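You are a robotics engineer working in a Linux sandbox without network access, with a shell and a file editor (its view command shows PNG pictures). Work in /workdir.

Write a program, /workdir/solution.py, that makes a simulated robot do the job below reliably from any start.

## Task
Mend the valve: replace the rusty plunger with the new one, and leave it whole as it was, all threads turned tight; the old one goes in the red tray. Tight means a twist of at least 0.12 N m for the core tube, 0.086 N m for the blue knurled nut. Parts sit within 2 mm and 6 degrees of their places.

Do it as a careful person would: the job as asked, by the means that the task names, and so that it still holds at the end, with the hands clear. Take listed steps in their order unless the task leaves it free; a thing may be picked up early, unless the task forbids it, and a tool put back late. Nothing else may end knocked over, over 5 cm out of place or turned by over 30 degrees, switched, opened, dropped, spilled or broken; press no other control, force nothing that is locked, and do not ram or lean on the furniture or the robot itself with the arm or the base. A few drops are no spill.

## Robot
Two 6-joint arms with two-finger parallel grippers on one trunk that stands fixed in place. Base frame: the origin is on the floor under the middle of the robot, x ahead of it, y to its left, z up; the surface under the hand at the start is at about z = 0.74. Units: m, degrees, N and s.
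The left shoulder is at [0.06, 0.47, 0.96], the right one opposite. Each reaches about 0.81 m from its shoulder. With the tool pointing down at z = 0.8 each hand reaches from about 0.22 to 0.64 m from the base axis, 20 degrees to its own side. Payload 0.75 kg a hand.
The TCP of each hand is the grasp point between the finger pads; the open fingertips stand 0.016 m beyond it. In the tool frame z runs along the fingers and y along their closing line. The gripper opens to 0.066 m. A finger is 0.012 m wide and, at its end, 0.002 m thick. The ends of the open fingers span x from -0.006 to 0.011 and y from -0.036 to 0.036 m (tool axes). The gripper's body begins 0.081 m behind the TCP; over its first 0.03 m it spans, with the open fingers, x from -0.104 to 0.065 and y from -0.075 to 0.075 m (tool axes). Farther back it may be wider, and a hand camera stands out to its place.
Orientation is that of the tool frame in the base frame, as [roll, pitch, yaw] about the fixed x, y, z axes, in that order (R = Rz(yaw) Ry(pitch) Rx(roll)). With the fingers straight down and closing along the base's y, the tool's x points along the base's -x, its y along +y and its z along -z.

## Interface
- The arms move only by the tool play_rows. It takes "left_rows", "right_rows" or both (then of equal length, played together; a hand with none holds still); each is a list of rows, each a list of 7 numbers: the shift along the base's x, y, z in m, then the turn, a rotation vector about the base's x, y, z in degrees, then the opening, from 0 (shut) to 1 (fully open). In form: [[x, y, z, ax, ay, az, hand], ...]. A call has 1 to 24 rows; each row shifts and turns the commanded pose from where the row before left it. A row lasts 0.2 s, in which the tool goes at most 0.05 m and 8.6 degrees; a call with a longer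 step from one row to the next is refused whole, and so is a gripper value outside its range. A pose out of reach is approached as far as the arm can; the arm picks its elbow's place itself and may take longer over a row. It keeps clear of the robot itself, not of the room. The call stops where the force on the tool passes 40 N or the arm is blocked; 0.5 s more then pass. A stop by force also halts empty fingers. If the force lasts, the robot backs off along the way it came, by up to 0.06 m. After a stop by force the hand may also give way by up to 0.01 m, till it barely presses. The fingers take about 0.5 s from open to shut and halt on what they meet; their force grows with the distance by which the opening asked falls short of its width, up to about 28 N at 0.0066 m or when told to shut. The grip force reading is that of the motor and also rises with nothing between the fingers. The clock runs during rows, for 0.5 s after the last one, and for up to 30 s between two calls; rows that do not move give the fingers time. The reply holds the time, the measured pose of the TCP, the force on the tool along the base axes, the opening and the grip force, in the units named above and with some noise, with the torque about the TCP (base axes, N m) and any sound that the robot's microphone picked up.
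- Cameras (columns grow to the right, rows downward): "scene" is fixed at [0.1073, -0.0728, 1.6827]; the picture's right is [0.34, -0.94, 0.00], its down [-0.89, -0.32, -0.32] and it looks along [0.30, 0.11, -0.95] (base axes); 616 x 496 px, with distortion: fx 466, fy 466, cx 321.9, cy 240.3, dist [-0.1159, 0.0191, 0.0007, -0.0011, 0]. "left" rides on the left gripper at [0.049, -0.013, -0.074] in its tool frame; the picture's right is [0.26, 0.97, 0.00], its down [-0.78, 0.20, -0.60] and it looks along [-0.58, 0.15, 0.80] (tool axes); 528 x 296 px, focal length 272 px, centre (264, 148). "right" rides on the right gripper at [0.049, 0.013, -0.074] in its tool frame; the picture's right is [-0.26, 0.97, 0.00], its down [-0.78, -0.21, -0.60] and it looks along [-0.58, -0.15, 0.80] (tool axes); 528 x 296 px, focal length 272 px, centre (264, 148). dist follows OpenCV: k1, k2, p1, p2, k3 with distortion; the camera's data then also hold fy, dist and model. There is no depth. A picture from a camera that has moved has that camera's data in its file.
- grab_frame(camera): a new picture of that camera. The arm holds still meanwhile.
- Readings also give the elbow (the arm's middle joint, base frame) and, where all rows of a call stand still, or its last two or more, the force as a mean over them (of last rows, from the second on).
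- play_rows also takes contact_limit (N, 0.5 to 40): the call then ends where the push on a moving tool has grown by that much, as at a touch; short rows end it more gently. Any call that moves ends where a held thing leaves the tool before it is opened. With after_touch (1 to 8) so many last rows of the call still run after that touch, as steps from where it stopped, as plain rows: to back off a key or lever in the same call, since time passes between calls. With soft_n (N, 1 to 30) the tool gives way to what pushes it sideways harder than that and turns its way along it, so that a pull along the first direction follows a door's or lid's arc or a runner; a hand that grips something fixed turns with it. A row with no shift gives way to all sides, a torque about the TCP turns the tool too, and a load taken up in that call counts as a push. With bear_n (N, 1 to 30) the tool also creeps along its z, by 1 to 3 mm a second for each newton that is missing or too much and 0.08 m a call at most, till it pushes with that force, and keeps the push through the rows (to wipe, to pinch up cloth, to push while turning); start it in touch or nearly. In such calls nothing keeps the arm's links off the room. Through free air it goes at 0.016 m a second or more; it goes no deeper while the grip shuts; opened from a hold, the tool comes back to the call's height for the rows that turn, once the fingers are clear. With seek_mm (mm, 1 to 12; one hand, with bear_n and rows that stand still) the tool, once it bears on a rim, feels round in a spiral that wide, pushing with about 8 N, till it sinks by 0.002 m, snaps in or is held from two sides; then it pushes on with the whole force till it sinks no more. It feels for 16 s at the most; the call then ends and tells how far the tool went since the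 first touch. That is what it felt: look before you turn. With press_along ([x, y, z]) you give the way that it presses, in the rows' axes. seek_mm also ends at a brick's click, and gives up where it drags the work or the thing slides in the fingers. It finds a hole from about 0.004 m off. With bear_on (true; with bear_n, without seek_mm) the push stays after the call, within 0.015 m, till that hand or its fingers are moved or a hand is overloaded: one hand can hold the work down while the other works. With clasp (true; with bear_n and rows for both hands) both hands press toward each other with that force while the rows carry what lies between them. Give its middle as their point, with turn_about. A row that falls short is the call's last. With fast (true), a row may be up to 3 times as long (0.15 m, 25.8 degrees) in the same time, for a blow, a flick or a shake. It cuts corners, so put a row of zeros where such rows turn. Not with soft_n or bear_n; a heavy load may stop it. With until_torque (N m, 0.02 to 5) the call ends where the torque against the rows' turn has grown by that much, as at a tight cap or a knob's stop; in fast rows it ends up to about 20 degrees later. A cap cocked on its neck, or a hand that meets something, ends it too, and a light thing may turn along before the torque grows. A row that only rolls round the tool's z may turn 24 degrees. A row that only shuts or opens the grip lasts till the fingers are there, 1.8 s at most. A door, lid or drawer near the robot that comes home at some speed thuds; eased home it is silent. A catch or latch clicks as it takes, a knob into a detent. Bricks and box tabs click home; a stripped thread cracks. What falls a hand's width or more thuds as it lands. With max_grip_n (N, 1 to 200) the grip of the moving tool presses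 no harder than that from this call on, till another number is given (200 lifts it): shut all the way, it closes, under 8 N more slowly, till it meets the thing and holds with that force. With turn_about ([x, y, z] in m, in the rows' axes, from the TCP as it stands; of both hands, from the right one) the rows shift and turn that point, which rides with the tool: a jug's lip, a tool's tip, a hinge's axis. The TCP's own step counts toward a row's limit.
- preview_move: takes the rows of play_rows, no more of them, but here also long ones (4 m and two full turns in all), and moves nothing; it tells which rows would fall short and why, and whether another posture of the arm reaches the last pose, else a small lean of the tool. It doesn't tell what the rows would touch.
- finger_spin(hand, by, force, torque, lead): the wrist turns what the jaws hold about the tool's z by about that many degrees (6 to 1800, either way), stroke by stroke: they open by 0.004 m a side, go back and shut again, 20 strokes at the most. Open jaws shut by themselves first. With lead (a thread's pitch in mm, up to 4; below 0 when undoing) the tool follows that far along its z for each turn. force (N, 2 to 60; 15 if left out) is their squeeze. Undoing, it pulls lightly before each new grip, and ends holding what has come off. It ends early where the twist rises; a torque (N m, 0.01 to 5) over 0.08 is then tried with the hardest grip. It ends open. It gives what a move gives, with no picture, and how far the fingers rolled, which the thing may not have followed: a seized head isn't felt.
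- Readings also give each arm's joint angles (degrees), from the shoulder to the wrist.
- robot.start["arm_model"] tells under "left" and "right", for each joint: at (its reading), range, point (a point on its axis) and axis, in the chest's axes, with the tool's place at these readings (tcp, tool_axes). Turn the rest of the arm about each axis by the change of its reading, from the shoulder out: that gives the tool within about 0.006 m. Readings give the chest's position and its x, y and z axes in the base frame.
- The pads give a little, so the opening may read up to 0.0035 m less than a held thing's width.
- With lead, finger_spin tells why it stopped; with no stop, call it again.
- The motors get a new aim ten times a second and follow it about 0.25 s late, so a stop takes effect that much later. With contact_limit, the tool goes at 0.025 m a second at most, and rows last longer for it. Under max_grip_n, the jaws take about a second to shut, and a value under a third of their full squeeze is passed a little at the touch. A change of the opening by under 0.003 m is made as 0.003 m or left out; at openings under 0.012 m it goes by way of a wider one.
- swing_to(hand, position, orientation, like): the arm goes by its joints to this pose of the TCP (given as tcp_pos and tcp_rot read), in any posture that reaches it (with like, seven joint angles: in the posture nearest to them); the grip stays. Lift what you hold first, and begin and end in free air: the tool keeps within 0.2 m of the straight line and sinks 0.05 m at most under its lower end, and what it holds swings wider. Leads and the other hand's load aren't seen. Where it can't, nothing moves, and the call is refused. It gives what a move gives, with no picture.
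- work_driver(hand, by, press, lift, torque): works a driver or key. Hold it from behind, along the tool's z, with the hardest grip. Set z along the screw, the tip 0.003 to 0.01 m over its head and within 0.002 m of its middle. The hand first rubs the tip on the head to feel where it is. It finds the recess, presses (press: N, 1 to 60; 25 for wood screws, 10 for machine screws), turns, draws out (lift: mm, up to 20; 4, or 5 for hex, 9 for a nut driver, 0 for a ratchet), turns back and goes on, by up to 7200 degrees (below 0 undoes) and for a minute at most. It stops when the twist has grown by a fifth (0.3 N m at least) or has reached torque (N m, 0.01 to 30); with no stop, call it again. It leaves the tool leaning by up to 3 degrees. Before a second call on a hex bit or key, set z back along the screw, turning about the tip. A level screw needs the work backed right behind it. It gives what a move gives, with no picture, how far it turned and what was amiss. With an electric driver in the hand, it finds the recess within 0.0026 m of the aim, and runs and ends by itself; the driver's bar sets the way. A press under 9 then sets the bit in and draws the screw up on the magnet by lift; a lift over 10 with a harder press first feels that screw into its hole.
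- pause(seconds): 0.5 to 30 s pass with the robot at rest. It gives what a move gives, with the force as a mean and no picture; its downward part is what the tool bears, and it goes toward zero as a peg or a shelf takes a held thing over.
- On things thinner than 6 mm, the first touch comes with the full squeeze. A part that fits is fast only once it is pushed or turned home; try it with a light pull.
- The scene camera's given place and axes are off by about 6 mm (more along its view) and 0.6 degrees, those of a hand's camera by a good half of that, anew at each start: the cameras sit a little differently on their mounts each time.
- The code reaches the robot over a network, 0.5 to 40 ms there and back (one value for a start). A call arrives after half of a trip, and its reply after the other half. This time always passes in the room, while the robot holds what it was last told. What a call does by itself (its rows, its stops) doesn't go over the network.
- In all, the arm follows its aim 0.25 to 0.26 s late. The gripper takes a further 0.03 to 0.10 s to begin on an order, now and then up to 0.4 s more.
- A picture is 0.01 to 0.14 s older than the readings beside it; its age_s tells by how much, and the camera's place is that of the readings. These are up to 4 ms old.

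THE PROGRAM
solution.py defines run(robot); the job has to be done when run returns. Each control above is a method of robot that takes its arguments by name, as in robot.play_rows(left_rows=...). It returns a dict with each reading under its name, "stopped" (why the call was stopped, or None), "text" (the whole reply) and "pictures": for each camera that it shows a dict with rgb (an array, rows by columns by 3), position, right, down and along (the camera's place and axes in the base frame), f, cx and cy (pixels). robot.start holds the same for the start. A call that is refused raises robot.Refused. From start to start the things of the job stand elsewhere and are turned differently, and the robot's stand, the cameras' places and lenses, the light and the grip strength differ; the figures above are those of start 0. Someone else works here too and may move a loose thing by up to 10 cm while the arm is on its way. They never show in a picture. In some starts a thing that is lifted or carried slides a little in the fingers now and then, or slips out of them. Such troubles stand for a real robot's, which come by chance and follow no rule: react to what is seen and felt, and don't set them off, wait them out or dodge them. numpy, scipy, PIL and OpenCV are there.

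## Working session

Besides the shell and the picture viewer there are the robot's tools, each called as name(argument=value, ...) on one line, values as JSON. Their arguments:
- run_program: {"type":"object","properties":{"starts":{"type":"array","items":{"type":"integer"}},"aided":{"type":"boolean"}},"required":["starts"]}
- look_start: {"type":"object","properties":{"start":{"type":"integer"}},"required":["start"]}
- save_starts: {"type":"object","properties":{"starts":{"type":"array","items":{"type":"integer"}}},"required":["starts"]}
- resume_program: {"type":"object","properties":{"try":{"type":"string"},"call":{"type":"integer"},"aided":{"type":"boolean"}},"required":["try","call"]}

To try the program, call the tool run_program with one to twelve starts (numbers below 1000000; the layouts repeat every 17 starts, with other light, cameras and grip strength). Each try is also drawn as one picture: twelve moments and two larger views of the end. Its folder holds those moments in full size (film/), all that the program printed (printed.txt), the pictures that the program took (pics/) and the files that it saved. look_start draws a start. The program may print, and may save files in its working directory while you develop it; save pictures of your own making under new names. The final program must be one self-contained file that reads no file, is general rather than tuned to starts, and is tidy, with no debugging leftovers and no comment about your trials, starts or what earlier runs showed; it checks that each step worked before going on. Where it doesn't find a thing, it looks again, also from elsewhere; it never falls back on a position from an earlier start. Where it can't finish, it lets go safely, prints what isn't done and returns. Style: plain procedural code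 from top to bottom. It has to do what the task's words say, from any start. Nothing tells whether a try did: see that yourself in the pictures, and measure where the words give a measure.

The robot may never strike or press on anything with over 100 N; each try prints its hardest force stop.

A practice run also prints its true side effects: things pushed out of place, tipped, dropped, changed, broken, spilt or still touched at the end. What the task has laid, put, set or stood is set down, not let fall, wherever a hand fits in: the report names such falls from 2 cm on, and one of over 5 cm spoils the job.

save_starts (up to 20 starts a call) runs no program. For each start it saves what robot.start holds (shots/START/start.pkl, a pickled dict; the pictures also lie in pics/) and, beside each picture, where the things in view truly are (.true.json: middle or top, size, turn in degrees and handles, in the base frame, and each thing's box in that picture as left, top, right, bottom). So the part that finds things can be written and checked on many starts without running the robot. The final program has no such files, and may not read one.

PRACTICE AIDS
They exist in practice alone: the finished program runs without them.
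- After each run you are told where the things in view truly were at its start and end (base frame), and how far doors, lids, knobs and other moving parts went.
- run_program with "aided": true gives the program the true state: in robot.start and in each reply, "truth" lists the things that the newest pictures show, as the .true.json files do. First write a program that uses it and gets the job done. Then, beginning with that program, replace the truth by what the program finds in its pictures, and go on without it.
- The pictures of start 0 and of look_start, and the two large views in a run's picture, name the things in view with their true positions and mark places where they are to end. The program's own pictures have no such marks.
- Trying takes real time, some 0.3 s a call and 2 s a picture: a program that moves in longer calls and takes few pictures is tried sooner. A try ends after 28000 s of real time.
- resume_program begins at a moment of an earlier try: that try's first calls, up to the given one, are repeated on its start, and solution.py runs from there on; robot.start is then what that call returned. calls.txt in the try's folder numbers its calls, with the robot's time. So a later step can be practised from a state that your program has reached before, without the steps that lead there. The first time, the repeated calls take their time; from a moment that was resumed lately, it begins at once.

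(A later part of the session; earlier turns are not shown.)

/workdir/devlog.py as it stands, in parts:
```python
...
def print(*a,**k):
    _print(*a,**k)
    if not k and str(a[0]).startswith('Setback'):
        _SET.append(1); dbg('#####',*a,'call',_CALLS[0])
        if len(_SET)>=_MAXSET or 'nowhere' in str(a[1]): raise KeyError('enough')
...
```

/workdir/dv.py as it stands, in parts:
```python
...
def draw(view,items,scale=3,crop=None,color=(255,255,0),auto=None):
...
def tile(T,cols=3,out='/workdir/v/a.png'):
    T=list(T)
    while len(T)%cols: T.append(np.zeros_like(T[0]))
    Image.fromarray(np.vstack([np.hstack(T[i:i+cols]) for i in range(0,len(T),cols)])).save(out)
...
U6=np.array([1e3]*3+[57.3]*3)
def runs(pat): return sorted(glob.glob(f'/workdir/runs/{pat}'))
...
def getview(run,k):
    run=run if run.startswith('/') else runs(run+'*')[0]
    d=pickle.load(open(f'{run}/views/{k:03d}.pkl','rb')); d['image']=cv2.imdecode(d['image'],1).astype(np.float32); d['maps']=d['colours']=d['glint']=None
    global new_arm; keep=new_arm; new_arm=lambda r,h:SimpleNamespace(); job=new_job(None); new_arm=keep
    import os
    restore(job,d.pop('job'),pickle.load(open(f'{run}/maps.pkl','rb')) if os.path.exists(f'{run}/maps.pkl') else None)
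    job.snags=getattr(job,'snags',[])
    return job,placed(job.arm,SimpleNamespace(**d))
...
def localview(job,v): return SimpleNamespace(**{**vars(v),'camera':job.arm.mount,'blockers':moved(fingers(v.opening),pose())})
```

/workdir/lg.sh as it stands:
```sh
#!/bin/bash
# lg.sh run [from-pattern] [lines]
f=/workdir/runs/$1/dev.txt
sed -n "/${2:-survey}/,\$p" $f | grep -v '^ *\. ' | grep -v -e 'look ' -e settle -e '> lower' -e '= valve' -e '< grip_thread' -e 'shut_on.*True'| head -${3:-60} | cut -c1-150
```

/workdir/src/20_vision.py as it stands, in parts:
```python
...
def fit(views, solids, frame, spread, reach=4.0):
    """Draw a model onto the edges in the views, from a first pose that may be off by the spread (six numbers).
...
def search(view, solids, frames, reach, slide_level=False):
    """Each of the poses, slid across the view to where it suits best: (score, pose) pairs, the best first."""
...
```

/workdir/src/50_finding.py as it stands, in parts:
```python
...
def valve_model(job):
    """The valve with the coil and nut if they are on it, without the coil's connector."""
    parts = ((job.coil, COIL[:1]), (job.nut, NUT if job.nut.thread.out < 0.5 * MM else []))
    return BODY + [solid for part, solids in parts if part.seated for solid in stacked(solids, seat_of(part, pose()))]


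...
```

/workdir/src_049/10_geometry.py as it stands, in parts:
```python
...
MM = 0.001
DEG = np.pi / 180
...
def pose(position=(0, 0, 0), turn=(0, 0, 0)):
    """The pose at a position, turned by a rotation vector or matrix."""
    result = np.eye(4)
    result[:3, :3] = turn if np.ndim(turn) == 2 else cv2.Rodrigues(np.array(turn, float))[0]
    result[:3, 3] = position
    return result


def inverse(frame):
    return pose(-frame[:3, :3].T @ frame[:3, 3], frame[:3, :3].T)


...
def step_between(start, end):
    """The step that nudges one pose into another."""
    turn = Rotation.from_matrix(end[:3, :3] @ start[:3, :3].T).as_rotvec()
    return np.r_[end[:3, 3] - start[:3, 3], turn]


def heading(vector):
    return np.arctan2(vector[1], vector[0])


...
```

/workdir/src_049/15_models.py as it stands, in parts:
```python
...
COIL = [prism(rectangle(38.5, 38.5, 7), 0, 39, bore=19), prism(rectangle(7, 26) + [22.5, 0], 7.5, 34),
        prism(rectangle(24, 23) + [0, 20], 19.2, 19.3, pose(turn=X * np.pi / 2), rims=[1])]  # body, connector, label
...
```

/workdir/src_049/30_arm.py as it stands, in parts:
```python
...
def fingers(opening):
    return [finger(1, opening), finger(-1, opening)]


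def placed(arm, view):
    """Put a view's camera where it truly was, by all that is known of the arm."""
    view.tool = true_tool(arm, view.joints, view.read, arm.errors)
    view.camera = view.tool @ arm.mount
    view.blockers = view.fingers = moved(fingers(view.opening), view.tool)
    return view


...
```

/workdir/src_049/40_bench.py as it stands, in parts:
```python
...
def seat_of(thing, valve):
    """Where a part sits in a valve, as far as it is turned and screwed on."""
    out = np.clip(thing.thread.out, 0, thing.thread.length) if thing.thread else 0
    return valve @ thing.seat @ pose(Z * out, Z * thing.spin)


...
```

```bash
cd /workdir && cat dv.py; cat runs/051_start107/dev.txt | grep -v '^ *\. ' | head -70 | cut -c1-170; ls runs/051_start107
```

```text
import glob, pickle, sys, numpy as np, cv2
from PIL import Image
exec(compile(''.join(open(f).read() for f in sorted(glob.glob('/workdir/src/[0-8]*.py'))),'lib','exec'))
np.set_printoptions(suppress=True,precision=2,linewidth=200)
def draw(view,items,scale=3,crop=None,color=(255,255,0),auto=None):
    v=cv2.resize(np.clip(view.image,0,255).astype(np.uint8),None,fx=scale,fy=scale,interpolation=cv2.INTER_CUBIC); allp=[]
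    for solids,frame in items:
        _,px,_=visible_edges(view,solids,frame,3); allp.append(px)
        for p in px: cv2.circle(v,(int((p[0]+.5)*scale),int((p[1]+.5)*scale)),1 if scale>2.5 else 0,color,-1)
    if auto:
        c=np.concatenate(allp); c=(c.min(0)+c.max(0))/2 if len(c) else np.array([264,148]); 
        v=np.pad(v,((auto[1],auto[1]),(auto[0],auto[0]),(0,0))); x=int(c[0]*scale+auto[0]/2); y=int(c[1]*scale+auto[1]/2); v=v[y:y+auto[1],x:x+auto[0]]
    if crop: v=v[int(crop[1]*scale):int(crop[3]*scale),int(crop[0]*scale):int(crop[2]*scale)]
    return np.ascontiguousarray(v[::-1,::-1])
def tile(T,cols=3,out='/workdir/v/a.png'):
    T=list(T)
    while len(T)%cols: T.append(np.zeros_like(T[0]))
    Image.fromarray(np.vstack([np.hstack(T[i:i+cols]) for i in range(0,len(T),cols)])).save(out)
def tune(make,params,cases,steps=(1,0.5,0.25,0.12),refit=None,keys=None):
    """coordinate search on shape params; cases: list of [view,frame]"""
    def score(p):
        S=make(**p); t=0;n=0
        for view,frame in cases:
            _,px,nn=visible_edges(view,S,frame)
            if len(px)<2: continue
            o,s=edge_peaks(view,px,nn,3); t+=((s*np.exp(-0.5*(o/1.0)**2)).max(1)-0.35).sum(); n+=len(px)
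        return t
    p=dict(params); best=score(p)
    for st in steps:
        for k in (keys or p):
            for sg in (1,-1):
                while True:
                    q=dict(p); q[k]+=sg*st; s=score(q)
                    if s>best: best,p=s,q
                    else: break
        if refit: refit(make(**p)); best=score(p)
    return {k:round(v,2) for k,v in p.items()}
def lv(run,k):
    d=pickle.load(open(f'/workdir/runs/{run}/views/{k:03d}.pkl','rb')); d['image']=d['image'].astype(np.float32); return SimpleNamespace(**d)
U6=np.array([1e3]*3+[57.3]*3)
def runs(pat): return sorted(glob.glob(f'/workdir/runs/{pat}'))
def load(run):
    d,k=pickle.load(open(f'{run}/a.pkl','rb')); arm=SimpleNamespace(**d); V=[]
    for f in sorted(glob.glob(f'{run}/views/*.pkl')):
        x=pickle.load(open(f,'rb')); x['image']=x['image'].astype(np.float32); x['maps']=None; V.append(SimpleNamespace(**x))
    return arm,V,k
def replace(arm,v):
    v.tool=true_tool(arm,v.joints,v.read,arm.errors); v.camera=v.tool@arm.mount; v.blockers=moved(fingers(v.opening),v.tool); return v
exec(compile(''.join(open('/workdir/devlog.py').read().split('def restore')[1].split('_look=look')[0].join(['def restore',''])),'dl','exec'))
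def getview(run,k):
    run=run if run.startswith('/') else runs(run+'*')[0]
    d=pickle.load(open(f'{run}/views/{k:03d}.pkl','rb')); d['image']=cv2.imdecode(d['image'],1).astype(np.float32); d['maps']=d['colours']=d['glint']=None
    global new_arm; keep=new_arm; new_arm=lambda r,h:SimpleNamespace(); job=new_job(None); new_arm=keep
    import os
    restore(job,d.pop('job'),pickle.load(open(f'{run}/maps.pkl','rb')) if os.path.exists(f'{run}/maps.pkl') else None)
    job.snags=getattr(job,'snags',[])
    return job,placed(job.arm,SimpleNamespace(**d))
def allviews(run):
    run=run if run.startswith('/') else runs(run+'*')[0]
    for k in range(len(glob.glob(f'{run}/views/*.pkl'))): yield (k,*getview(run,k))
def localview(job,v): return SimpleNamespace(**{**vars(v),'camera':job.arm.mount,'blockers':moved(fingers(v.opening),pose())})
> survey  call 1
  look 0 call 3
  = spot_valve  -> fit 0.72 m0.00 n330 <[379.8 145.  741.9] z[ -5   3 100] y134>
  > study_valve <[379.8 145.  741.9] z[ -5   3 100] y134> call 3
    look 1 call 6
    = match fit 0.73 m0.00 n348 <[377.3 143.9 743. ] z[ -5   3 100] y134>
    look 2 call 9
    = match fit 0.70 m0.00 n441 <[355.4 160.5 740.6] z[  0   0 100] y134>
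    look 3 call 12
    = match fit 0.68 m0.00 n562 <[357.5 159.5 738.9] z[  0   0 100] y135>
    look 4 call 15
    = match fit 0.61 m0.00 n535 <[359.5 158.  738.1] z[  0   0 100] y134>
    look 5 call 19
    = match fit 0.64 m0.00 n564 <[357.9 159.4 738.6] z[  0   0 100] y135>
    look 6 call 23
    = match fit 0.70 m0.00 n570 <[357.6 159.5 739.2] z[  0   0 100] y135>
    look 7 call 26
    = match fit 0.61 m0.00 n487 <[357.1 159.6 739.2] z[  0   0 100] y135>
  < study_valve 
  look 8 call 31
  look 9 call 34
  look 10 call 37
  look 11 call 40
  look 12 call 43
  look 13 call 46
  = leads red tray -> fit 0.58 m0.52 n1076 <[520.   69.2 738.1] z[  1  -1 100] y128>
  = leads plunger holder -> fit 0.78 m0.75 n557 <[470.4   2.4 739.5] z[  0   0 100] y45> | fit 0.25 m0.11 n249 <[346.3 419.7 739.6] z[  0   0 100] y70> | fit 0.14 m0.05 n
  > recognise new plunger call 46
    = leads new plunger -> fit 0.58 m0.31 n314 <[338.2 128.8 746.6] z[  0   0 100] y2> | fit 0.27 m0.14 n129 <[336.  443.5 746.2] z[-29 -96   0] y61> | fit 0.13 m-0.00 n3
    > examine new plunger call 46
      look 14 call 51
      look 15 call 56
      look 16 call 60
      = leads new plunger -> fit 0.64 m0.45 n185 <[337.6 128.6 747. ] z[  0   0 100] y-3> | fit 0.05 m0.02 n22 <[198.9 423.5 746.2] z[99 13  0] y-177> | fit 0.23 m0.02 n4
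      = convincing fit 0.64 m0.45 n185 <[337.6 128.6 747. ] z[  0   0 100] y-3> 0.39 -> True
    < examine True
  < recognise True
> strip  call 60
  > unscrew nut call 60
    > grip_thread nut -2.793 call 60
      > lower <[357.4 159.3 872.3] z[   0    0 -100] y-26> call 66
      < lower -0.0002785
      look 17 call 76
      = valve 0.55 n135 [-0.  -0.2  0.2 -0.1  0.  -0. ]
      = settle <[357.4 159.2 872.4] z[   0    0 -100] y-26> -> True
      = shut_on nut 0.028 -> True
    < grip_thread <[357.4 159.2 853.1] z[  0   0 100] y135>
    > grip_thread nut -2.793 call 81
      look 18 call 83
      = valve 0.64 n139 [ 0.1 -0.1  0.2 -0.1 -0.  -0.1]
      = settle <[357.5 159.4 873.8] z[   0    0 -100] y-25> -> True
      = shut_on nut 0.028 -> True
    < grip_thread <[357.5 159.4 854.5] z[  0   0 100] y135>
    > grip_thread nut -2.793 call 93
      look 19 call 95
      = valve 0.62 n142 [ 0.3 -0.5  0.  -0.  -0.  -0. ]
      = settle <[357.6 158.9 875. ] z[   0    0 -100] y-25> -> True
      = shut_on nut 0.028 -> True
    < grip_thread <[357.6 158.9 855.7] z[  0   0 100] y135>
    > grip_thread nut -2.793 call 103
      look 20 call 105
      = valve 0.59 n137 [ 0.4 -0.1  0.2 -0.1  0.  -0.1]
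      = settle <[357.8 159.3 876.5] z[   0    0 -100] y-25> -> True
      = shut_on nut 0.028 -> True
    < grip_thread <[357.8 159.3 857.2] z[  0   0 100] y135>
    > grip_thread nut -2.793 call 111
      look 21 call 113
      = valve 0.60 n130 [ 0.4 -0.2  0.1 -0.1  0.  -0. ]
      = settle <[357.8 159.2 877.8] z[   0    0 -100] y-25> -> True
      = shut_on nut 0.028 -> True
calls.txt
dev.txt
film
film.png
maps.pkl
pics
printed.txt
solution.py
truth.pkl
views
```

```bash
cd /workdir && cat runs/051_start104/dev.txt | grep -v '^ *\. ' | head -60 | cut -c1-170
```

```text
> survey  call 1
  look 0 call 3
  = spot_valve  -> fit 0.72 m0.00 n350 <[382.7 216.8 732.5] z[ -1  -4 100] y88>
  > study_valve <[382.7 216.8 732.5] z[ -1  -4 100] y88> call 3
    look 1 call 6
    = match fit 0.73 m0.00 n413 <[380.4 213.6 730.2] z[ -1  -3 100] y88>
    look 2 call 9
    = match fit 0.72 m0.00 n495 <[376.9 200.8 740.2] z[  0   0 100] y88>
    look 3 call 12
    = match fit 0.64 m0.00 n533 <[379.7 204.3 734.6] z[  0  -1 100] y90>
    look 4 call 15
    = match fit 0.65 m0.00 n432 <[379.1 202.  736.2] z[ -1   0 100] y90>
    look 5 call 19
    = match fit 0.69 m0.00 n473 <[380.4 200.7 736.1] z[  0  -1 100] y89>
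    look 6 call 23
    = match fit 0.65 m0.00 n540 <[379.5 201.3 733.6] z[ -1  -1 100] y90>
    look 7 call 26
    = match fit 0.67 m0.00 n612 <[379.7 200.9 734.8] z[  0   0 100] y90>
  < study_valve 
  look 8 call 31
  look 9 call 34
  look 10 call 37
  look 11 call 40
  look 12 call 43
  look 13 call 46
  = leads red tray -> fit 0.53 m0.47 n1157 <[451.7  59.  732.8] z[  0   0 100] y149>
  = leads plunger holder -> fit 0.76 m0.72 n361 <[348.7  10.3 733.7] z[  0   0 100] y90> | fit 0.28 m0.12 n322 <[571.1 420.7 734.1] z[  0   0 100] y24> | fit 0.17 m0.05 n
  > recognise new plunger call 46
    = leads new plunger -> fit 0.66 m0.46 n160 <[326.  -48.8 734. ] z[  0   0 100] y5> | fit 0.35 m0.13 n165 <[560.1 390.5 741.1] z[   0 -100    0] y-115> | fit 0.31 m0.1
    > examine new plunger call 46
      look 14 call 50
      look 15 call 54
      look 16 call 58
      = leads new plunger -> fit 0.58 m0.30 n221 <[323.2 -48.2 733.4] z[  0   0 100] y6> | fit 0.31 m0.23 n22 <[ 591.6 -173.3  740.9] z[-16 -99   0] y79> | fit 0.39 m0.06
      = convincing fit 0.58 m0.30 n221 <[323.2 -48.2 733.4] z[  0   0 100] y6> 0.39 -> True
    < examine True
  < recognise True
> strip  call 58
  > unscrew nut call 58
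    > grip_thread nut -2.793 call 58
      > lower <[378.9 200.8 867. ] z[   0    0 -100] y-20> call 63
      < lower 0.002421
      look 17 call 72
      = valve 0.65 n271 [-0.   0.5  0.2  0.2 -0.1  0.1]
      = settle <[378.6 201.  867.2] z[   0    0 -100] y-19> -> False
      = shut_on nut 0.028 -> True
    < grip_thread <[378.6 201.  847.9] z[  0   0 100] y90>
    > grip_thread nut -2.793 call 85
      look 18 call 87
      = valve 0.70 n256 [-0.5  0.3  0.1  0.2 -0.   0.1]
      = settle <[378.3 200.8 868.4] z[   0    0 -100] y-17> -> True
      = shut_on nut 0.028 -> False
    ! grip_thread the fingers didn't get a proper grip on the nut
  ! unscrew the fingers didn't get a proper grip on the nut
! strip the fingers didn't get a proper grip on the nut
##### Setback: the fingers didn't get a proper grip on the nut call 92
> free_hand  call 92
> strip  call 95
  > unscrew nut call 95
    > grip_thread nut -2.793 call 95
```

```bash
cd /workdir && cat > t70.py <<'E'
from dv import *
import sys
for run in ['051_start104','051_start107']:
    job,v=getview(run,17)
    print(run, job.arm.errors*57.3, 'mount vs fingers', step_between(job.arm.fingers_mount,job.arm.mount)*U6,'fingers vs given',step_between(job.arm.given_mount,job.arm.fingers_mount)*U6)
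    print(job.valve[:3,3]*1e3, heading(job.valve[:3,0])/DEG, heading(job.coil.seat[:3,0])/DEG)
    for n,t in v.truth.items(): print(n,{k:t[k] for k in t if k in('centre','yaw','top')})
T=[]
for run,k in [('051_start104',0),('051_start104',17),('051_start104',18),('051_start107',3),('051_start107',5),('051_start107',7)]:
    job,v=getview(run,k)
    v2=localview(job,v); v2.blockers=[]
    if k==0:
        job,_=getview(run,1); v2.camera=job.arm.mount
        T.append(draw(v2,[(fingers(v.opening),pose())],scale=1.6))
    elif '104' in run:
        T.append(draw(v,[(valve_model(job),job.valve)],scale=1.6))
    else:
        job,_=getview(run,17); v=placed(job.arm,v)
        T.append(draw(v,[(COIL,seat_of(job.coil,job.valve))],scale=1.6))
tile(T,2)
E
python t70.py
```

```text
051_start104 [ 0.    0.05 -0.43  1.3  -1.07  2.22] mount vs fingers [ 1.35 -2.28 -0.63  0.31  0.48 -0.02] fingers vs given [-5.54 -3.18  4.38 -0.09 -0.01  0.47]
[378.85 200.77 734.2 ] 89.94545359227945 180.0
new plunger {'centre': [0.322, -0.046, 0.763], 'yaw': 172.0}
black coil {'centre': [0.375, 0.201, 0.834], 'yaw': -90.0}
core tube {'centre': [0.375, 0.205, 0.83], 'yaw': -90.0}
blue knurled nut {'centre': [0.375, 0.205, 0.86], 'yaw': -90.0}
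reject tray {'top': [0.448, 0.064, 0.744], 'yaw': 149.0}
plunger holder {'centre': [0.345, 0.015, 0.75], 'yaw': -90.0}
red tray {'centre': [0.448, 0.064, 0.752], 'yaw': 149.0}
red lead {'centre': [0.283, -0.261, 0.745]}
blue lead {'centre': [0.313, -0.273, 0.746]}
blue plug {'centre': [0.336, -0.323, 0.747], 'yaw': -90.0}
valve leaflet {'centre': [0.666, 0.244, 0.873], 'yaw': -81.0}
red plug {'centre': [0.336, -0.369, 0.747], 'yaw': -90.0}
051_start107 [-0.    0.25 -0.43  0.74  3.09  0.72] mount vs fingers [ 0.07 -0.01 -0.18  0.09  0.18 -0.01] fingers vs given [-0.96 -0.04 -1.82 -0.14 -0.05  0.1 ]
[357.38 159.3  739.49] 134.70472391332058 180.0
new plunger {'centre': [0.349, 0.132, 0.771], 'yaw': 76.0}
black coil {'centre': [0.37, 0.16, 0.834], 'yaw': -45.0}
core tube {'centre': [0.368, 0.163, 0.83], 'yaw': -45.0}
blue knurled nut {'centre': [0.368, 0.163, 0.86], 'yaw': -45.0}
reject tray {'top': [0.53, 0.074, 0.744], 'yaw': 128.0}
plunger holder {'centre': [0.481, 0.007, 0.75], 'yaw': -45.0}
red tray {'centre': [0.53, 0.074, 0.752], 'yaw': 128.0}
valve leaflet {'centre': [0.558, 0.388, 0.873], 'yaw': -31.0}
red lead {'centre': [0.632, -0.232, 0.745]}
```

View /workdir/v/a.png

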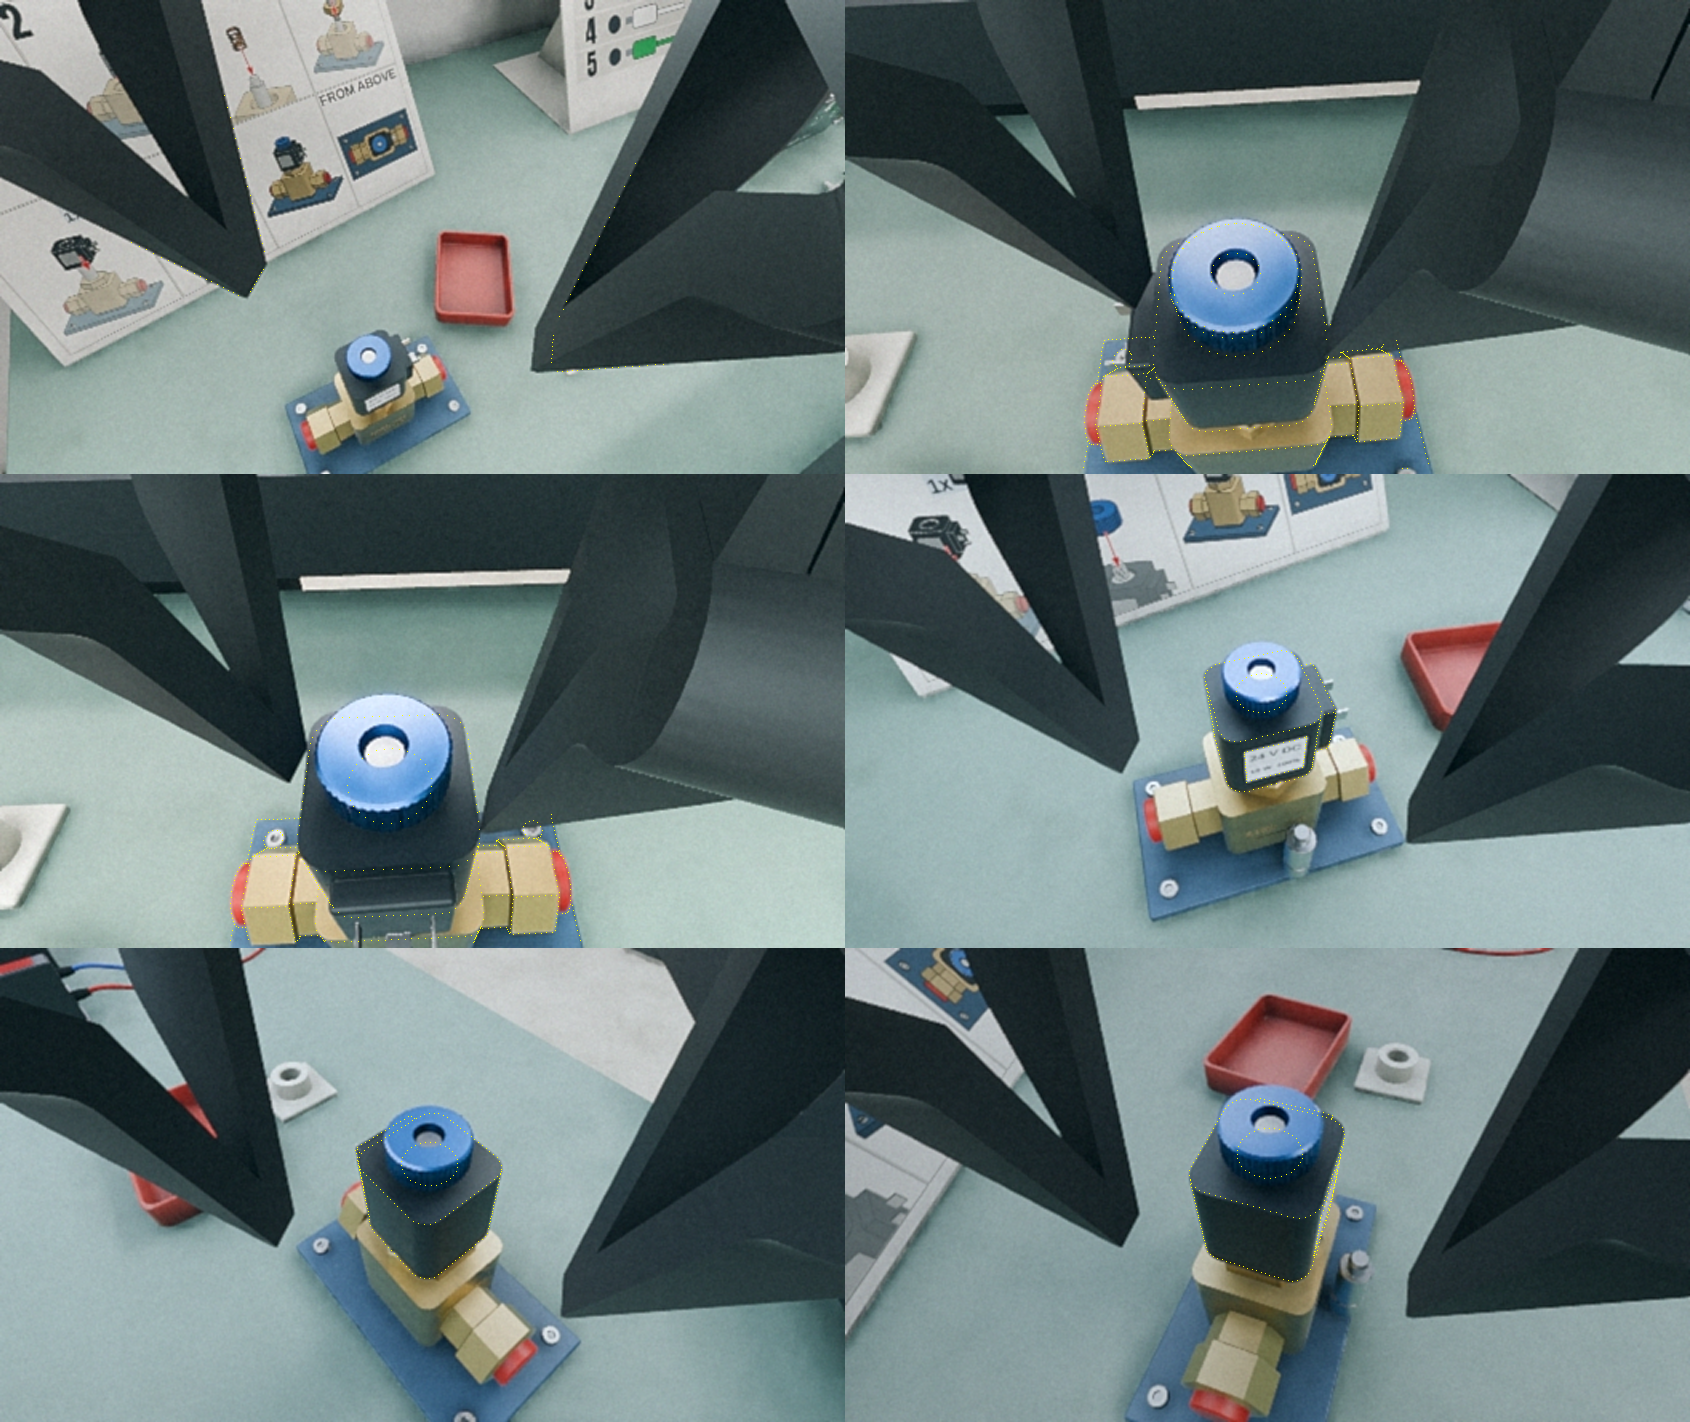

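```bash
cd /workdir && cat > t71.py <<'E'
from dv import *
import os,re
seen={}
for r in runs('0[3-5]*_start*'):
    if os.path.exists(r+'/views/007.pkl'): seen[int(r.split('start')[-1])]=r
print(len(seen))
def mount(arm,image,v):
    local = SimpleNamespace(**{**vars(v), "camera": arm.given_mount, "blockers": [], 'image':image,'maps':None})
    model = fingers(v.opening)
    guesses = search(local, model, [pose(arm.given_mount[:3, 2] * depth) for depth in np.arange(-20, 21, 2) * MM], 55)
    fits=[fit([local], model, guess, [4 * MM] * 3 + [0.3 * DEG] * 3, 3) for _, guess in guesses[:8]]
    found = max(fits,key=lambda found: found.score)
    return found.score, step_between(arm.given_mount,inverse(found.pose) @ arm.given_mount)*U6
for s,r in sorted(seen.items()):
    try: job,v=getview(r,0)
    except Exception as e: continue
    a=mount(job.arm,v.image,v); b=mount(job.arm,v.image/5,v)
    ims=[getview(r,k)[1].image for k in range(8)]
    c=mount(job.arm,np.mean(ims,0)/4,v)
    print(s,'%.2f'%a[0],a[1][:3].round(1),'| %.2f'%b[0],(b[1]-a[1])[:3].round(1),'| %.2f'%c[0],(c[1]-a[1])[:3].round(1), '***' if abs(b[1]-a[1])[:3].max()>1 or abs(c[1]-a[1])[:3].max()>1 else '')
E
python t71.py
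```

```text
88
0 0.94 [ 1.4 -0.5  1.2] | 0.70 [-0. -0. -0.] | 0.79 [-0. -0. -0.] 
1 0.92 [ 2.6  0.5 -2. ] | 0.76 [-0. -0.  0.] | 0.81 [-0.  0.  0.] 
2 0.93 [-1.5 -0.5  2.7] | 0.77 [ 0.  0. -0.] | 0.83 [-0.  0. -0.] 
3 0.91 [ 1.2 -0.7 -3.9] | 0.75 [-0.  0.  0.] | 0.83 [-0.  0. -0.] 
4 0.91 [-3.6  1.9 -0.2] | 0.81 [ 0.  0. -0.] | 0.84 [ 0.  0. -0.] 
5 0.92 [-1.2  0.8 -2.1] | 0.80 [0. 0. 0.] | 0.84 [-0. -0. -0.] 
6 0.92 [2.1 0.2 2.6] | 0.79 [-0. -0.  0.] | 0.83 [-0. -0.  0.] 
7 0.91 [ 1.3  0.4 -2. ] | 0.68 [-0.   0.  -0.1] | 0.81 [-0.1 -0.1  0.1] 
8 0.92 [ 7.8  0.3 -3.9] | 0.81 [ 0.   0.  -0.1] | 0.84 [ 0.  0. -0.] 
9 0.89 [-1.6 -1.4  0.8] | 0.83 [-0.   0.   0.1] | 0.86 [-0.  -0.   0.1] 
10 0.87 [-3.7  0.3  8.2] | 0.79 [-0.  -0.1  0.2] | 0.82 [-0.  -0.1  0.1] 
11 0.85 [-5.   1.4  4.3] | 0.69 [-0.1  0.   0.5] | 0.82 [-0.1 -0.   0.6] 
12 0.92 [-3.2 -1.9  3.8] | 0.73 [-0. -0.  0.] | 0.77 [ 0.  0. -0.] 
13 0.90 [-4.1  4.3  4.6] | 0.76 [-0.   0.1  0. ] | 0.81 [-0. -0. -0.] 
14 0.91 [-0.8 -2.7 -1.8] | 0.73 [-0.  0. -0.] | 0.80 [-0.  0. -0.] 
15 0.87 [ 4.5 -2.5 -8.7] | 0.78 [-0.1 -0.   0.2] | 0.86 [-0.   0.   0.1] 
16 0.91 [ 2.6  3.3 -2.6] | 0.77 [ 0.  0. -0.] | 0.82 [ 0. -0. -0.] 
18 0.90 [ 2.1 -0.1 -2.2] | 0.70 [-0.  0.  0.] | 0.78 [-0.  0.  0.] 
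22 0.91 [ 1.7 -1.4  1.3] | 0.78 [ 0.  0. -0.] | 0.84 [-0. -0.  0.] 
24 0.86 [ 1.  -2.  -1.6] | 0.66 [ 0.   0.  -0.1] | 0.83 [-0.1 -0.   0.2] 
26 0.92 [-4.8  0.1  0.1] | 0.80 [-0.  -0.   0.1] | 0.85 [-0.  -0.1  0.1] 
27 0.93 [-3.  -3.2  0.7] | 0.80 [-0.  0. -0.] | 0.84 [-0. -0.  0.] 
29 0.88 [ 2.7  0.7 -1.7] | 0.76 [-0.  -0.   0.1] | 0.83 [-0.  -0.   0.1] 
34 0.92 [-3.  -2.  -1.2] | 0.84 [-0.  0.  0.] | 0.86 [ 0.  0. -0.] 
35 0.87 [-0.2 -1.4  5.1] | 0.78 [-0.  -0.   0.1] | 0.83 [-0.  -0.   0.1] 
36 0.92 [ 1.3  2.  -6.8] | 0.67 [-0. -0.  0.] | 0.78 [-0.  0.  0.] 
37 0.92 [ 0.7 -3.2 -1.3] | 0.70 [-0.  0.  0.] | 0.79 [-0.   0.1 -0.1] 
38 0.92 [-0.6  0.6 -2. ] | 0.81 [0. 0. 0.] | 0.85 [ 0.  0. -0.] 
39 0.90 [-0.9  0.   0.7] | 0.80 [ 0.  -0.   0.2] | 0.85 [ 0.  -0.   0.1] 
41 0.86 [ 1.8 -4.2 -1.4] | 0.68 [-0. -0.  0.] | 0.84 [-0.1 -0.   0.3] 
42 0.94 [0.5 1.3 0.8] | 0.79 [ 0. -0. -0.] | 0.82 [ 0.  0. -0.] 
43 0.88 [-0.2  5.   0.8] | 0.80 [ 0. -0.  0.] | 0.83 [-0.  -0.1  0.1] 
45 0.88 [ 4.6  2.2 -4.1] | 0.64 [-0.  0.  0.] | 0.79 [-0.   0.   0.1] 
46 0.89 [ 2.7 -3.3 -3.1] | 0.74 [-0.  0.  0.] | 0.83 [ 0.  0. -0.] 
50 0.93 [ 2.3  1.2 -2. ] | 0.73 [ 0.  0. -0.] | 0.81 [ 0. -0. -0.] 
51 0.92 [ 3.5 -0.4 -4.7] | 0.79 [ 0.   0.  -0.1] | 0.84 [-0.   0.  -0.1] 
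52 0.94 [ 1.6 -2.7 -2.4] | 0.74 [-0.  0.  0.] | 0.81 [-0.  0.  0.] 
53 0.89 [-0.1  1.4  0.3] | 0.77 [-0.  0.  0.] | 0.85 [-0.  0.  0.] 
54 0.86 [ 2.1 -0.7  0.8] | 0.75 [-0.1  0.1  0.3] | 0.83 [-0.1  0.1  0.2] 
55 0.91 [-2.5  0.9  6.2] | 0.84 [-0.  0.  0.] | 0.85 [ 0.  0. -0.] 
56 0.92 [ 2.1 -2.4 -3.7] | 0.81 [ 0.  0. -0.] | 0.87 [ 0.  0. -0.] 
57 0.90 [-2.8 -3.8  6.8] | 0.78 [-0.  0.  0.] | 0.82 [-0.  0. -0.] 
58 0.90 [ 6.2  0.5 -8.9] | 0.78 [0.  0.  0.1] | 0.87 [-0.  -0.   0.3] 
59 0.95 [ 2.2 -3.  -8. ] | 0.80 [-0.  0.  0.] | 0.86 [ 0.  0. -0.] 
61 0.94 [-4.4  1.  -0.1] | 0.73 [-0. -0.  0.] | 0.77 [-0. -0.  0.] 
62 0.87 [-2.6  1.2  3.2] | 0.68 [-0.  0. -0.] | 0.84 [-0.1 -0.1  0.2] 
64 0.92 [-2.5  3.7  4.2] | 0.68 [-0.   0.1 -0. ] | 0.77 [-0.   0.1 -0. ] 
67 0.92 [-2.1  3.7 -1.8] | 0.64 [-0. -0. -0.] | 0.73 [-0. -0. -0.] 
68 0.91 [1.2 0.1 0.2] | 0.72 [-0.  0.  0.] | 0.78 [-0. -0. -0.] 
69 0.87 [-6.2 -0.7  6.2] | 0.75 [-0.  0. -0.] | 0.79 [-0.  0. -0.] 
71 0.91 [-3.8  4.6  3. ] | 0.65 [-0.  0. -0.] | 0.76 [-0. -0. -0.] 
73 0.87 [-1.4  1.6  3.9] | 0.80 [ 0.  -0.1  0.1] | 0.83 [ 0.  -0.1  0.1] 
75 0.90 [ 1.1 -1.2 -2.2] | 0.75 [-0.  0.  0.] | 0.85 [-0.  -0.   0.1] 
76 0.90 [ 1.4  1.  -4.8] | 0.84 [ 0.  -0.1  0. ] | 0.86 [ 0.  -0.1  0. ] 
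77 0.90 [-3.3  0.4  0.6] | 0.84 [ 0. -0.  0.] | 0.87 [ 0.  -0.   0.1] 
78 0.92 [-3.1 -0.1  2.6] | 0.82 [ 0.  0. -0.] | 0.84 [-0. -0. -0.] 
79 0.86 [-0.5  0.4  4.2] | 0.65 [-0.  0.  0.] | 0.82 [-0.  -0.   0.2] 
80 0.95 [-2.5 -1.3 -3.8] | 0.70 [-0.  0. -0.] | 0.78 [-0.  0.  0.] 
82 0.90 [0.5 2.  0.1] | 0.79 [-0.  -0.   0.1] | 0.83 [-0.  0.  0.] 
84 0.91 [-0.3  0.8  0.3] | 0.81 [-0. -0.  0.] | 0.85 [ 0.  0. -0.] 
85 0.92 [-3.9 -1.2 -2.1] | 0.84 [ 0. -0. -0.] | 0.86 [ 0. -0. -0.] 
86 0.90 [-4.9 -1.   2. ] | 0.81 [-0.   0.   0.2] | 0.85 [-0.   0.   0.2] 
87 0.90 [-3.1  2.8 -0.4] | 0.80 [-0.   0.   0.1] | 0.84 [0.  0.  0.1] 
88 0.92 [-2.7 -0.  -1.4] | 0.81 [-0.  -0.   0.1] | 0.85 [-0. -0.  0.] 
89 0.92 [-2.7 -1.  -4.2] | 0.86 [ 0.  -0.1  0.2] | 0.88 [ 0.  -0.   0.1] 
90 0.89 [ 0.6 -0.3 -0.7] | 0.81 [-0.  -0.   0.1] | 0.85 [-0.  -0.   0.1] 
91 0.91 [-0.7  1.7  6.2] | 0.75 [ 0. -0.  0.] | 0.79 [ 0.  -0.1  0. ] 
94 0.92 [-0.2  5.   0.9] | 0.79 [ 0.  0. -0.] | 0.82 [-0. -0. -0.] 
95 0.93 [-0.5  0.7 -5.9] | 0.86 [-0.  0.  0.] | 0.87 [ 0. -0.  0.] 
97 0.91 [-6.8  1.6  7.5] | 0.80 [-0.  0. -0.] | 0.82 [-0.  0.  0.] 
98 0.94 [ 5.  -2.1 -7.9] | 0.83 [ 0.  0. -0.] | 0.84 [ 0.   0.  -0.1] 
101 0.87 [ 0.2  0.5 -5.9] | 0.78 [ 0.  -0.1  0. ] | 0.85 [-0.  -0.1  0. ] 
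102 0.88 [0.8 1.6 0.5] | 0.79 [-0.  -0.   0.1] | 0.84 [-0.  -0.   0.1] 
103 0.90 [-3.1 -1.3 -0.8] | 0.85 [ 0.  -0.1  0.1] | 0.85 [ 0.  -0.1  0.1] 
104 0.82 [-5.5 -3.2  4.4] | 0.65 [-0. -0.  0.] | 0.82 [ 1.5 -3.3 -5.8] ***
105 0.94 [-1.2 -3.  -1. ] | 0.69 [-0.  0.  0.] | 0.74 [-0.   0.1 -0.1] 
106 0.91 [ 2.1 -1.5 -2. ] | 0.76 [-0.  -0.   0.1] | 0.82 [-0. -0.  0.] 
107 0.95 [-1.  -0.  -1.8] | 0.78 [-0. -0.  0.] | 0.84 [-0.  0.  0.] 
109 0.90 [  4.   -0.9 -11.1] | 0.61 [ 0.   0.  -0.1] | 0.79 [-0.1 -0.1  0.2] 
111 0.92 [ 1.4 -1.2 -2.2] | 0.82 [-0. -0.  0.] | 0.86 [-0.  -0.   0.1] 
113 0.89 [ 4.5 -0.2 -4.8] | 0.61 [-0.  0.  0.] | 0.82 [-0.   0.1  0.2] 
114 0.90 [ 1.8 -5.   1. ] | 0.70 [-0.  0. -0.] | 0.78 [ 0.  0. -0.] 
```

```bash
cd /workdir && grep -v '^ *\. ' runs/051_start107/dev.txt | sed -n '/> park/,$p' | head -42 | cut -c1-170; ./lg.sh 051_start107 '> true_up_coil' 90
```

```text
  > park  call 147
      look 24 call 151
      = hold nut True <[ 0.3  0.1 18.4] z[  -1   -1 -100] y-160> chg [-0.3 -0.  -0.5  0.1 -0.7  0. ]
    = is_clear <[347.4  24.3 739.5] z[  0   0 100] y-75> -> True
    > put_down <[347.4  24.3 739.5] z[  0   0 100] y-75> call 151
      > lower <[347.6  24.2 750.9] z[   0   -1 -100] y125> call 153
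      < lower 0.0072
      look 25 call 171
      = convincing fit 0.75 m0.73 n149 <[348.7  23.  740.2] z[  0   0 100] y-69> 0.26 -> True
  > in_valve coil 0.4 call 171
    look 26 call 178
    = valve 0.67 n369 [-0.  -0.2 -0.3 -0.   0.1  0. ]
    = match fit 0.68 m0.00 n195 <[357.1 159.4 813.9] z[  0   0 100] y-136>
  < in_valve True
  > fetch coil call 178
    = best_hold coil 0 -> (0.6015, <[ 3.6  0.  25. ] z[   0    0 -100] y180>)
    > take coil <[ 3.6  0.  25. ] z[   0    0 -100] y180> call 178
      > grasp coil <[ 3.6  0.  25. ] z[   0    0 -100] y180> call 178
        look 27 call 183
        = valve 0.69 n260 [ 0.2  0.  -0.2  0.1  0.   0.1]
        > lower <[355.1 156.7 838.3] z[   0    0 -100] y44> call 183
        < lower 0.0002647
        = settle <[355.1 156.7 838.3] z[   0    0 -100] y44> -> True
        = shut_on coil 0.03855 -> False
      ! grasp the fingers missed the coil
    ! take the fingers missed the coil
  ! fetch the fingers missed the coil
! strip the fingers missed the coil
##### Setback: the fingers missed the coil call 195
> free_hand  call 195
> strip  call 198
  > in_valve coil 0.5 call 198
    look 28 call 201
    = valve 0.62 n403 [ 0.1  0.1 -0.1 -0.   0.1 -0. ]
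    = match fit 0.62 m0.00 n168 <[357.4 159.5 814.5] z[  0   0 100] y-135>
    look 29 call 204
    = valve 0.60 n261 [-0.   0.   0.1  0.1  0.  -0.1]
    = match fit 0.64 m0.00 n172 <[357.9 159.2 813.2] z[ -1   0 100] y-45>
  < in_valve True
  > in_valve coil 0.4 call 204
    look 30 call 207
    = valve 0.68 n368 [ 0.  -0.1 -0.4 -0.   0.1 -0. ]
  > true_up_coil  call 1040
    > in_valve coil 0.4 call 1040
      = match fit 0.66 m0.00 n200 <[357.4 159.8 814.3] z[  0   0 100] y-136>
    < in_valve True
    > square_coil  call 1043
      = best_hold coil -> (3.47, <[ 3.6  0.  25. ] z[   0    0 -100] y180>)
      > grasp coil <[ 3.6  0.  25. ] z[   0    0 -100] y180> call 1043
        < lower -0.0007242
        = shut_on coil 0.03855 -> False
      ! grasp the fingers missed the coil
    ! square_coil the fingers missed the coil
  ! true_up_coil the fingers missed the coil
! rebuild the fingers missed the coil
##### Setback: the fingers missed the coil call 1063
> free_hand  call 1063
> rebuild  call 1066
  > refit new plunger call 1066
  > refit spring call 1066
  > refit core tube call 1066
  > refit coil call 1066
    > in_valve coil 0.5 call 1066
      = match fit 0.67 m0.00 n192 <[357.3 159.3 813.8] z[  0   0 100] y-136>
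    < in_valve True
    > in_valve coil 0.4 call 1069
      = match fit 0.66 m0.00 n198 <[357.6 159.7 814.8] z[  0   0 100] y-136>
    < in_valve True
  > true_up_coil  call 1071
    > in_valve coil 0.4 call 1071
      = match fit 0.66 m0.00 n198 <[357.2 159.6 814.2] z[  0   0 100] y-136>
    < in_valve True
    > square_coil  call 1072
      = best_hold coil -> (6.473, <[ 3.6  0.  25. ] z[   0    0 -100] y180>)
      > grasp coil <[ 3.6  0.  25. ] z[   0    0 -100] y180> call 1072
        < lower -0.0002448
        = shut_on coil 0.03855 -> False
      ! grasp the fingers missed the coil
    ! square_coil the fingers missed the coil
  ! true_up_coil the fingers missed the coil
! rebuild the fingers missed the coil
##### Setback: the fingers missed the coil call 1088
> free_hand  call 1088
> rebuild  call 1091
  > refit new plunger call 1091
  > refit spring call 1091
  > refit core tube call 1091
  > refit coil call 1091
    > in_valve coil 0.5 call 1091
      = match fit 0.67 m0.00 n197 <[357.  159.6 814.1] z[  0   0 100] y-136>
    < in_valve True
    > in_valve coil 0.4 call 1094
      = match fit 0.64 m0.00 n160 <[357.7 159.4 814.5] z[  0   1 100] y-45>
    < in_valve True
  > true_up_coil  call 1097
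    > in_valve coil 0.4 call 1097
      = match fit 0.65 m0.00 n160 <[357.7 159.4 814.7] z[  0   1 100] y-44>
    < in_valve True
  > refit nut call 1098
    > fetch nut 2.793 call 1098
      = best_hold nut 2.793 -> (0.06157, <[-0.  0. 19.] z[   0    0 -100] y-165>)
      > take nut <[-0.  0. 19.] z[   0    0 -100] y-165> call 1098
        > grasp nut <[-0.  0. 19.] z[   0    0 -100] y-165> call 1098
          = convincing fit 0.77 m0.73 n64 <[348.7  23.2 740.2] z[  0   0 100] y-67> 0.26 -> True
          = convincing fit 0.78 m0.76 n146 <[348.6  22.7 740.2] z[  0   0 100] y-72> 0.26 -> True
          < lower -0.001134
        < grasp <[-0.3 -0.  17.6] z[  -1    0 -100] y-165>
    > insert  call 1116
      = hold nut True <[ 0.7 -0.1 17.8] z[  -1    0 -100] y-165> chg [ 1.  -0.1  0.2  0.   0.2 -0. ]
      = hold nut True <[ 0.9 -0.1 17.6] z[  -1    0 -100] y-165> chg [ 0.2 -0.1 -0.2  0.   0.3  0. ]
      < lower 0.009652
    > start_thread nut call 1131
      = comes_off  -> False
    > tighten nut call 1136
      > grip_thread nut 2.793 call 1136
      > stroke_in nut False call 1141
      > grip_thread nut 2.793 call 1149
      > stroke_in nut False call 1153
      > grip_thread nut 2.793 call 1161
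      > stroke_in nut False call 1166
      > grip_thread nut 2.793 call 1174
      > stroke_in nut False call 1182
      > grip_thread nut 2.793 call 1190
      > stroke_in nut False call 1195
      > grip_thread nut 2.793 call 1203
      > stroke_in nut False call 1207
      > grip_thread nut 2.793 call 1255
      > stroke_in nut False call 1259
      < stroke_in 0.8349
      > grip_thread nut 2.793 call 1273
      > stroke_in nut True call 1278
      < stroke_in 0.3684
```

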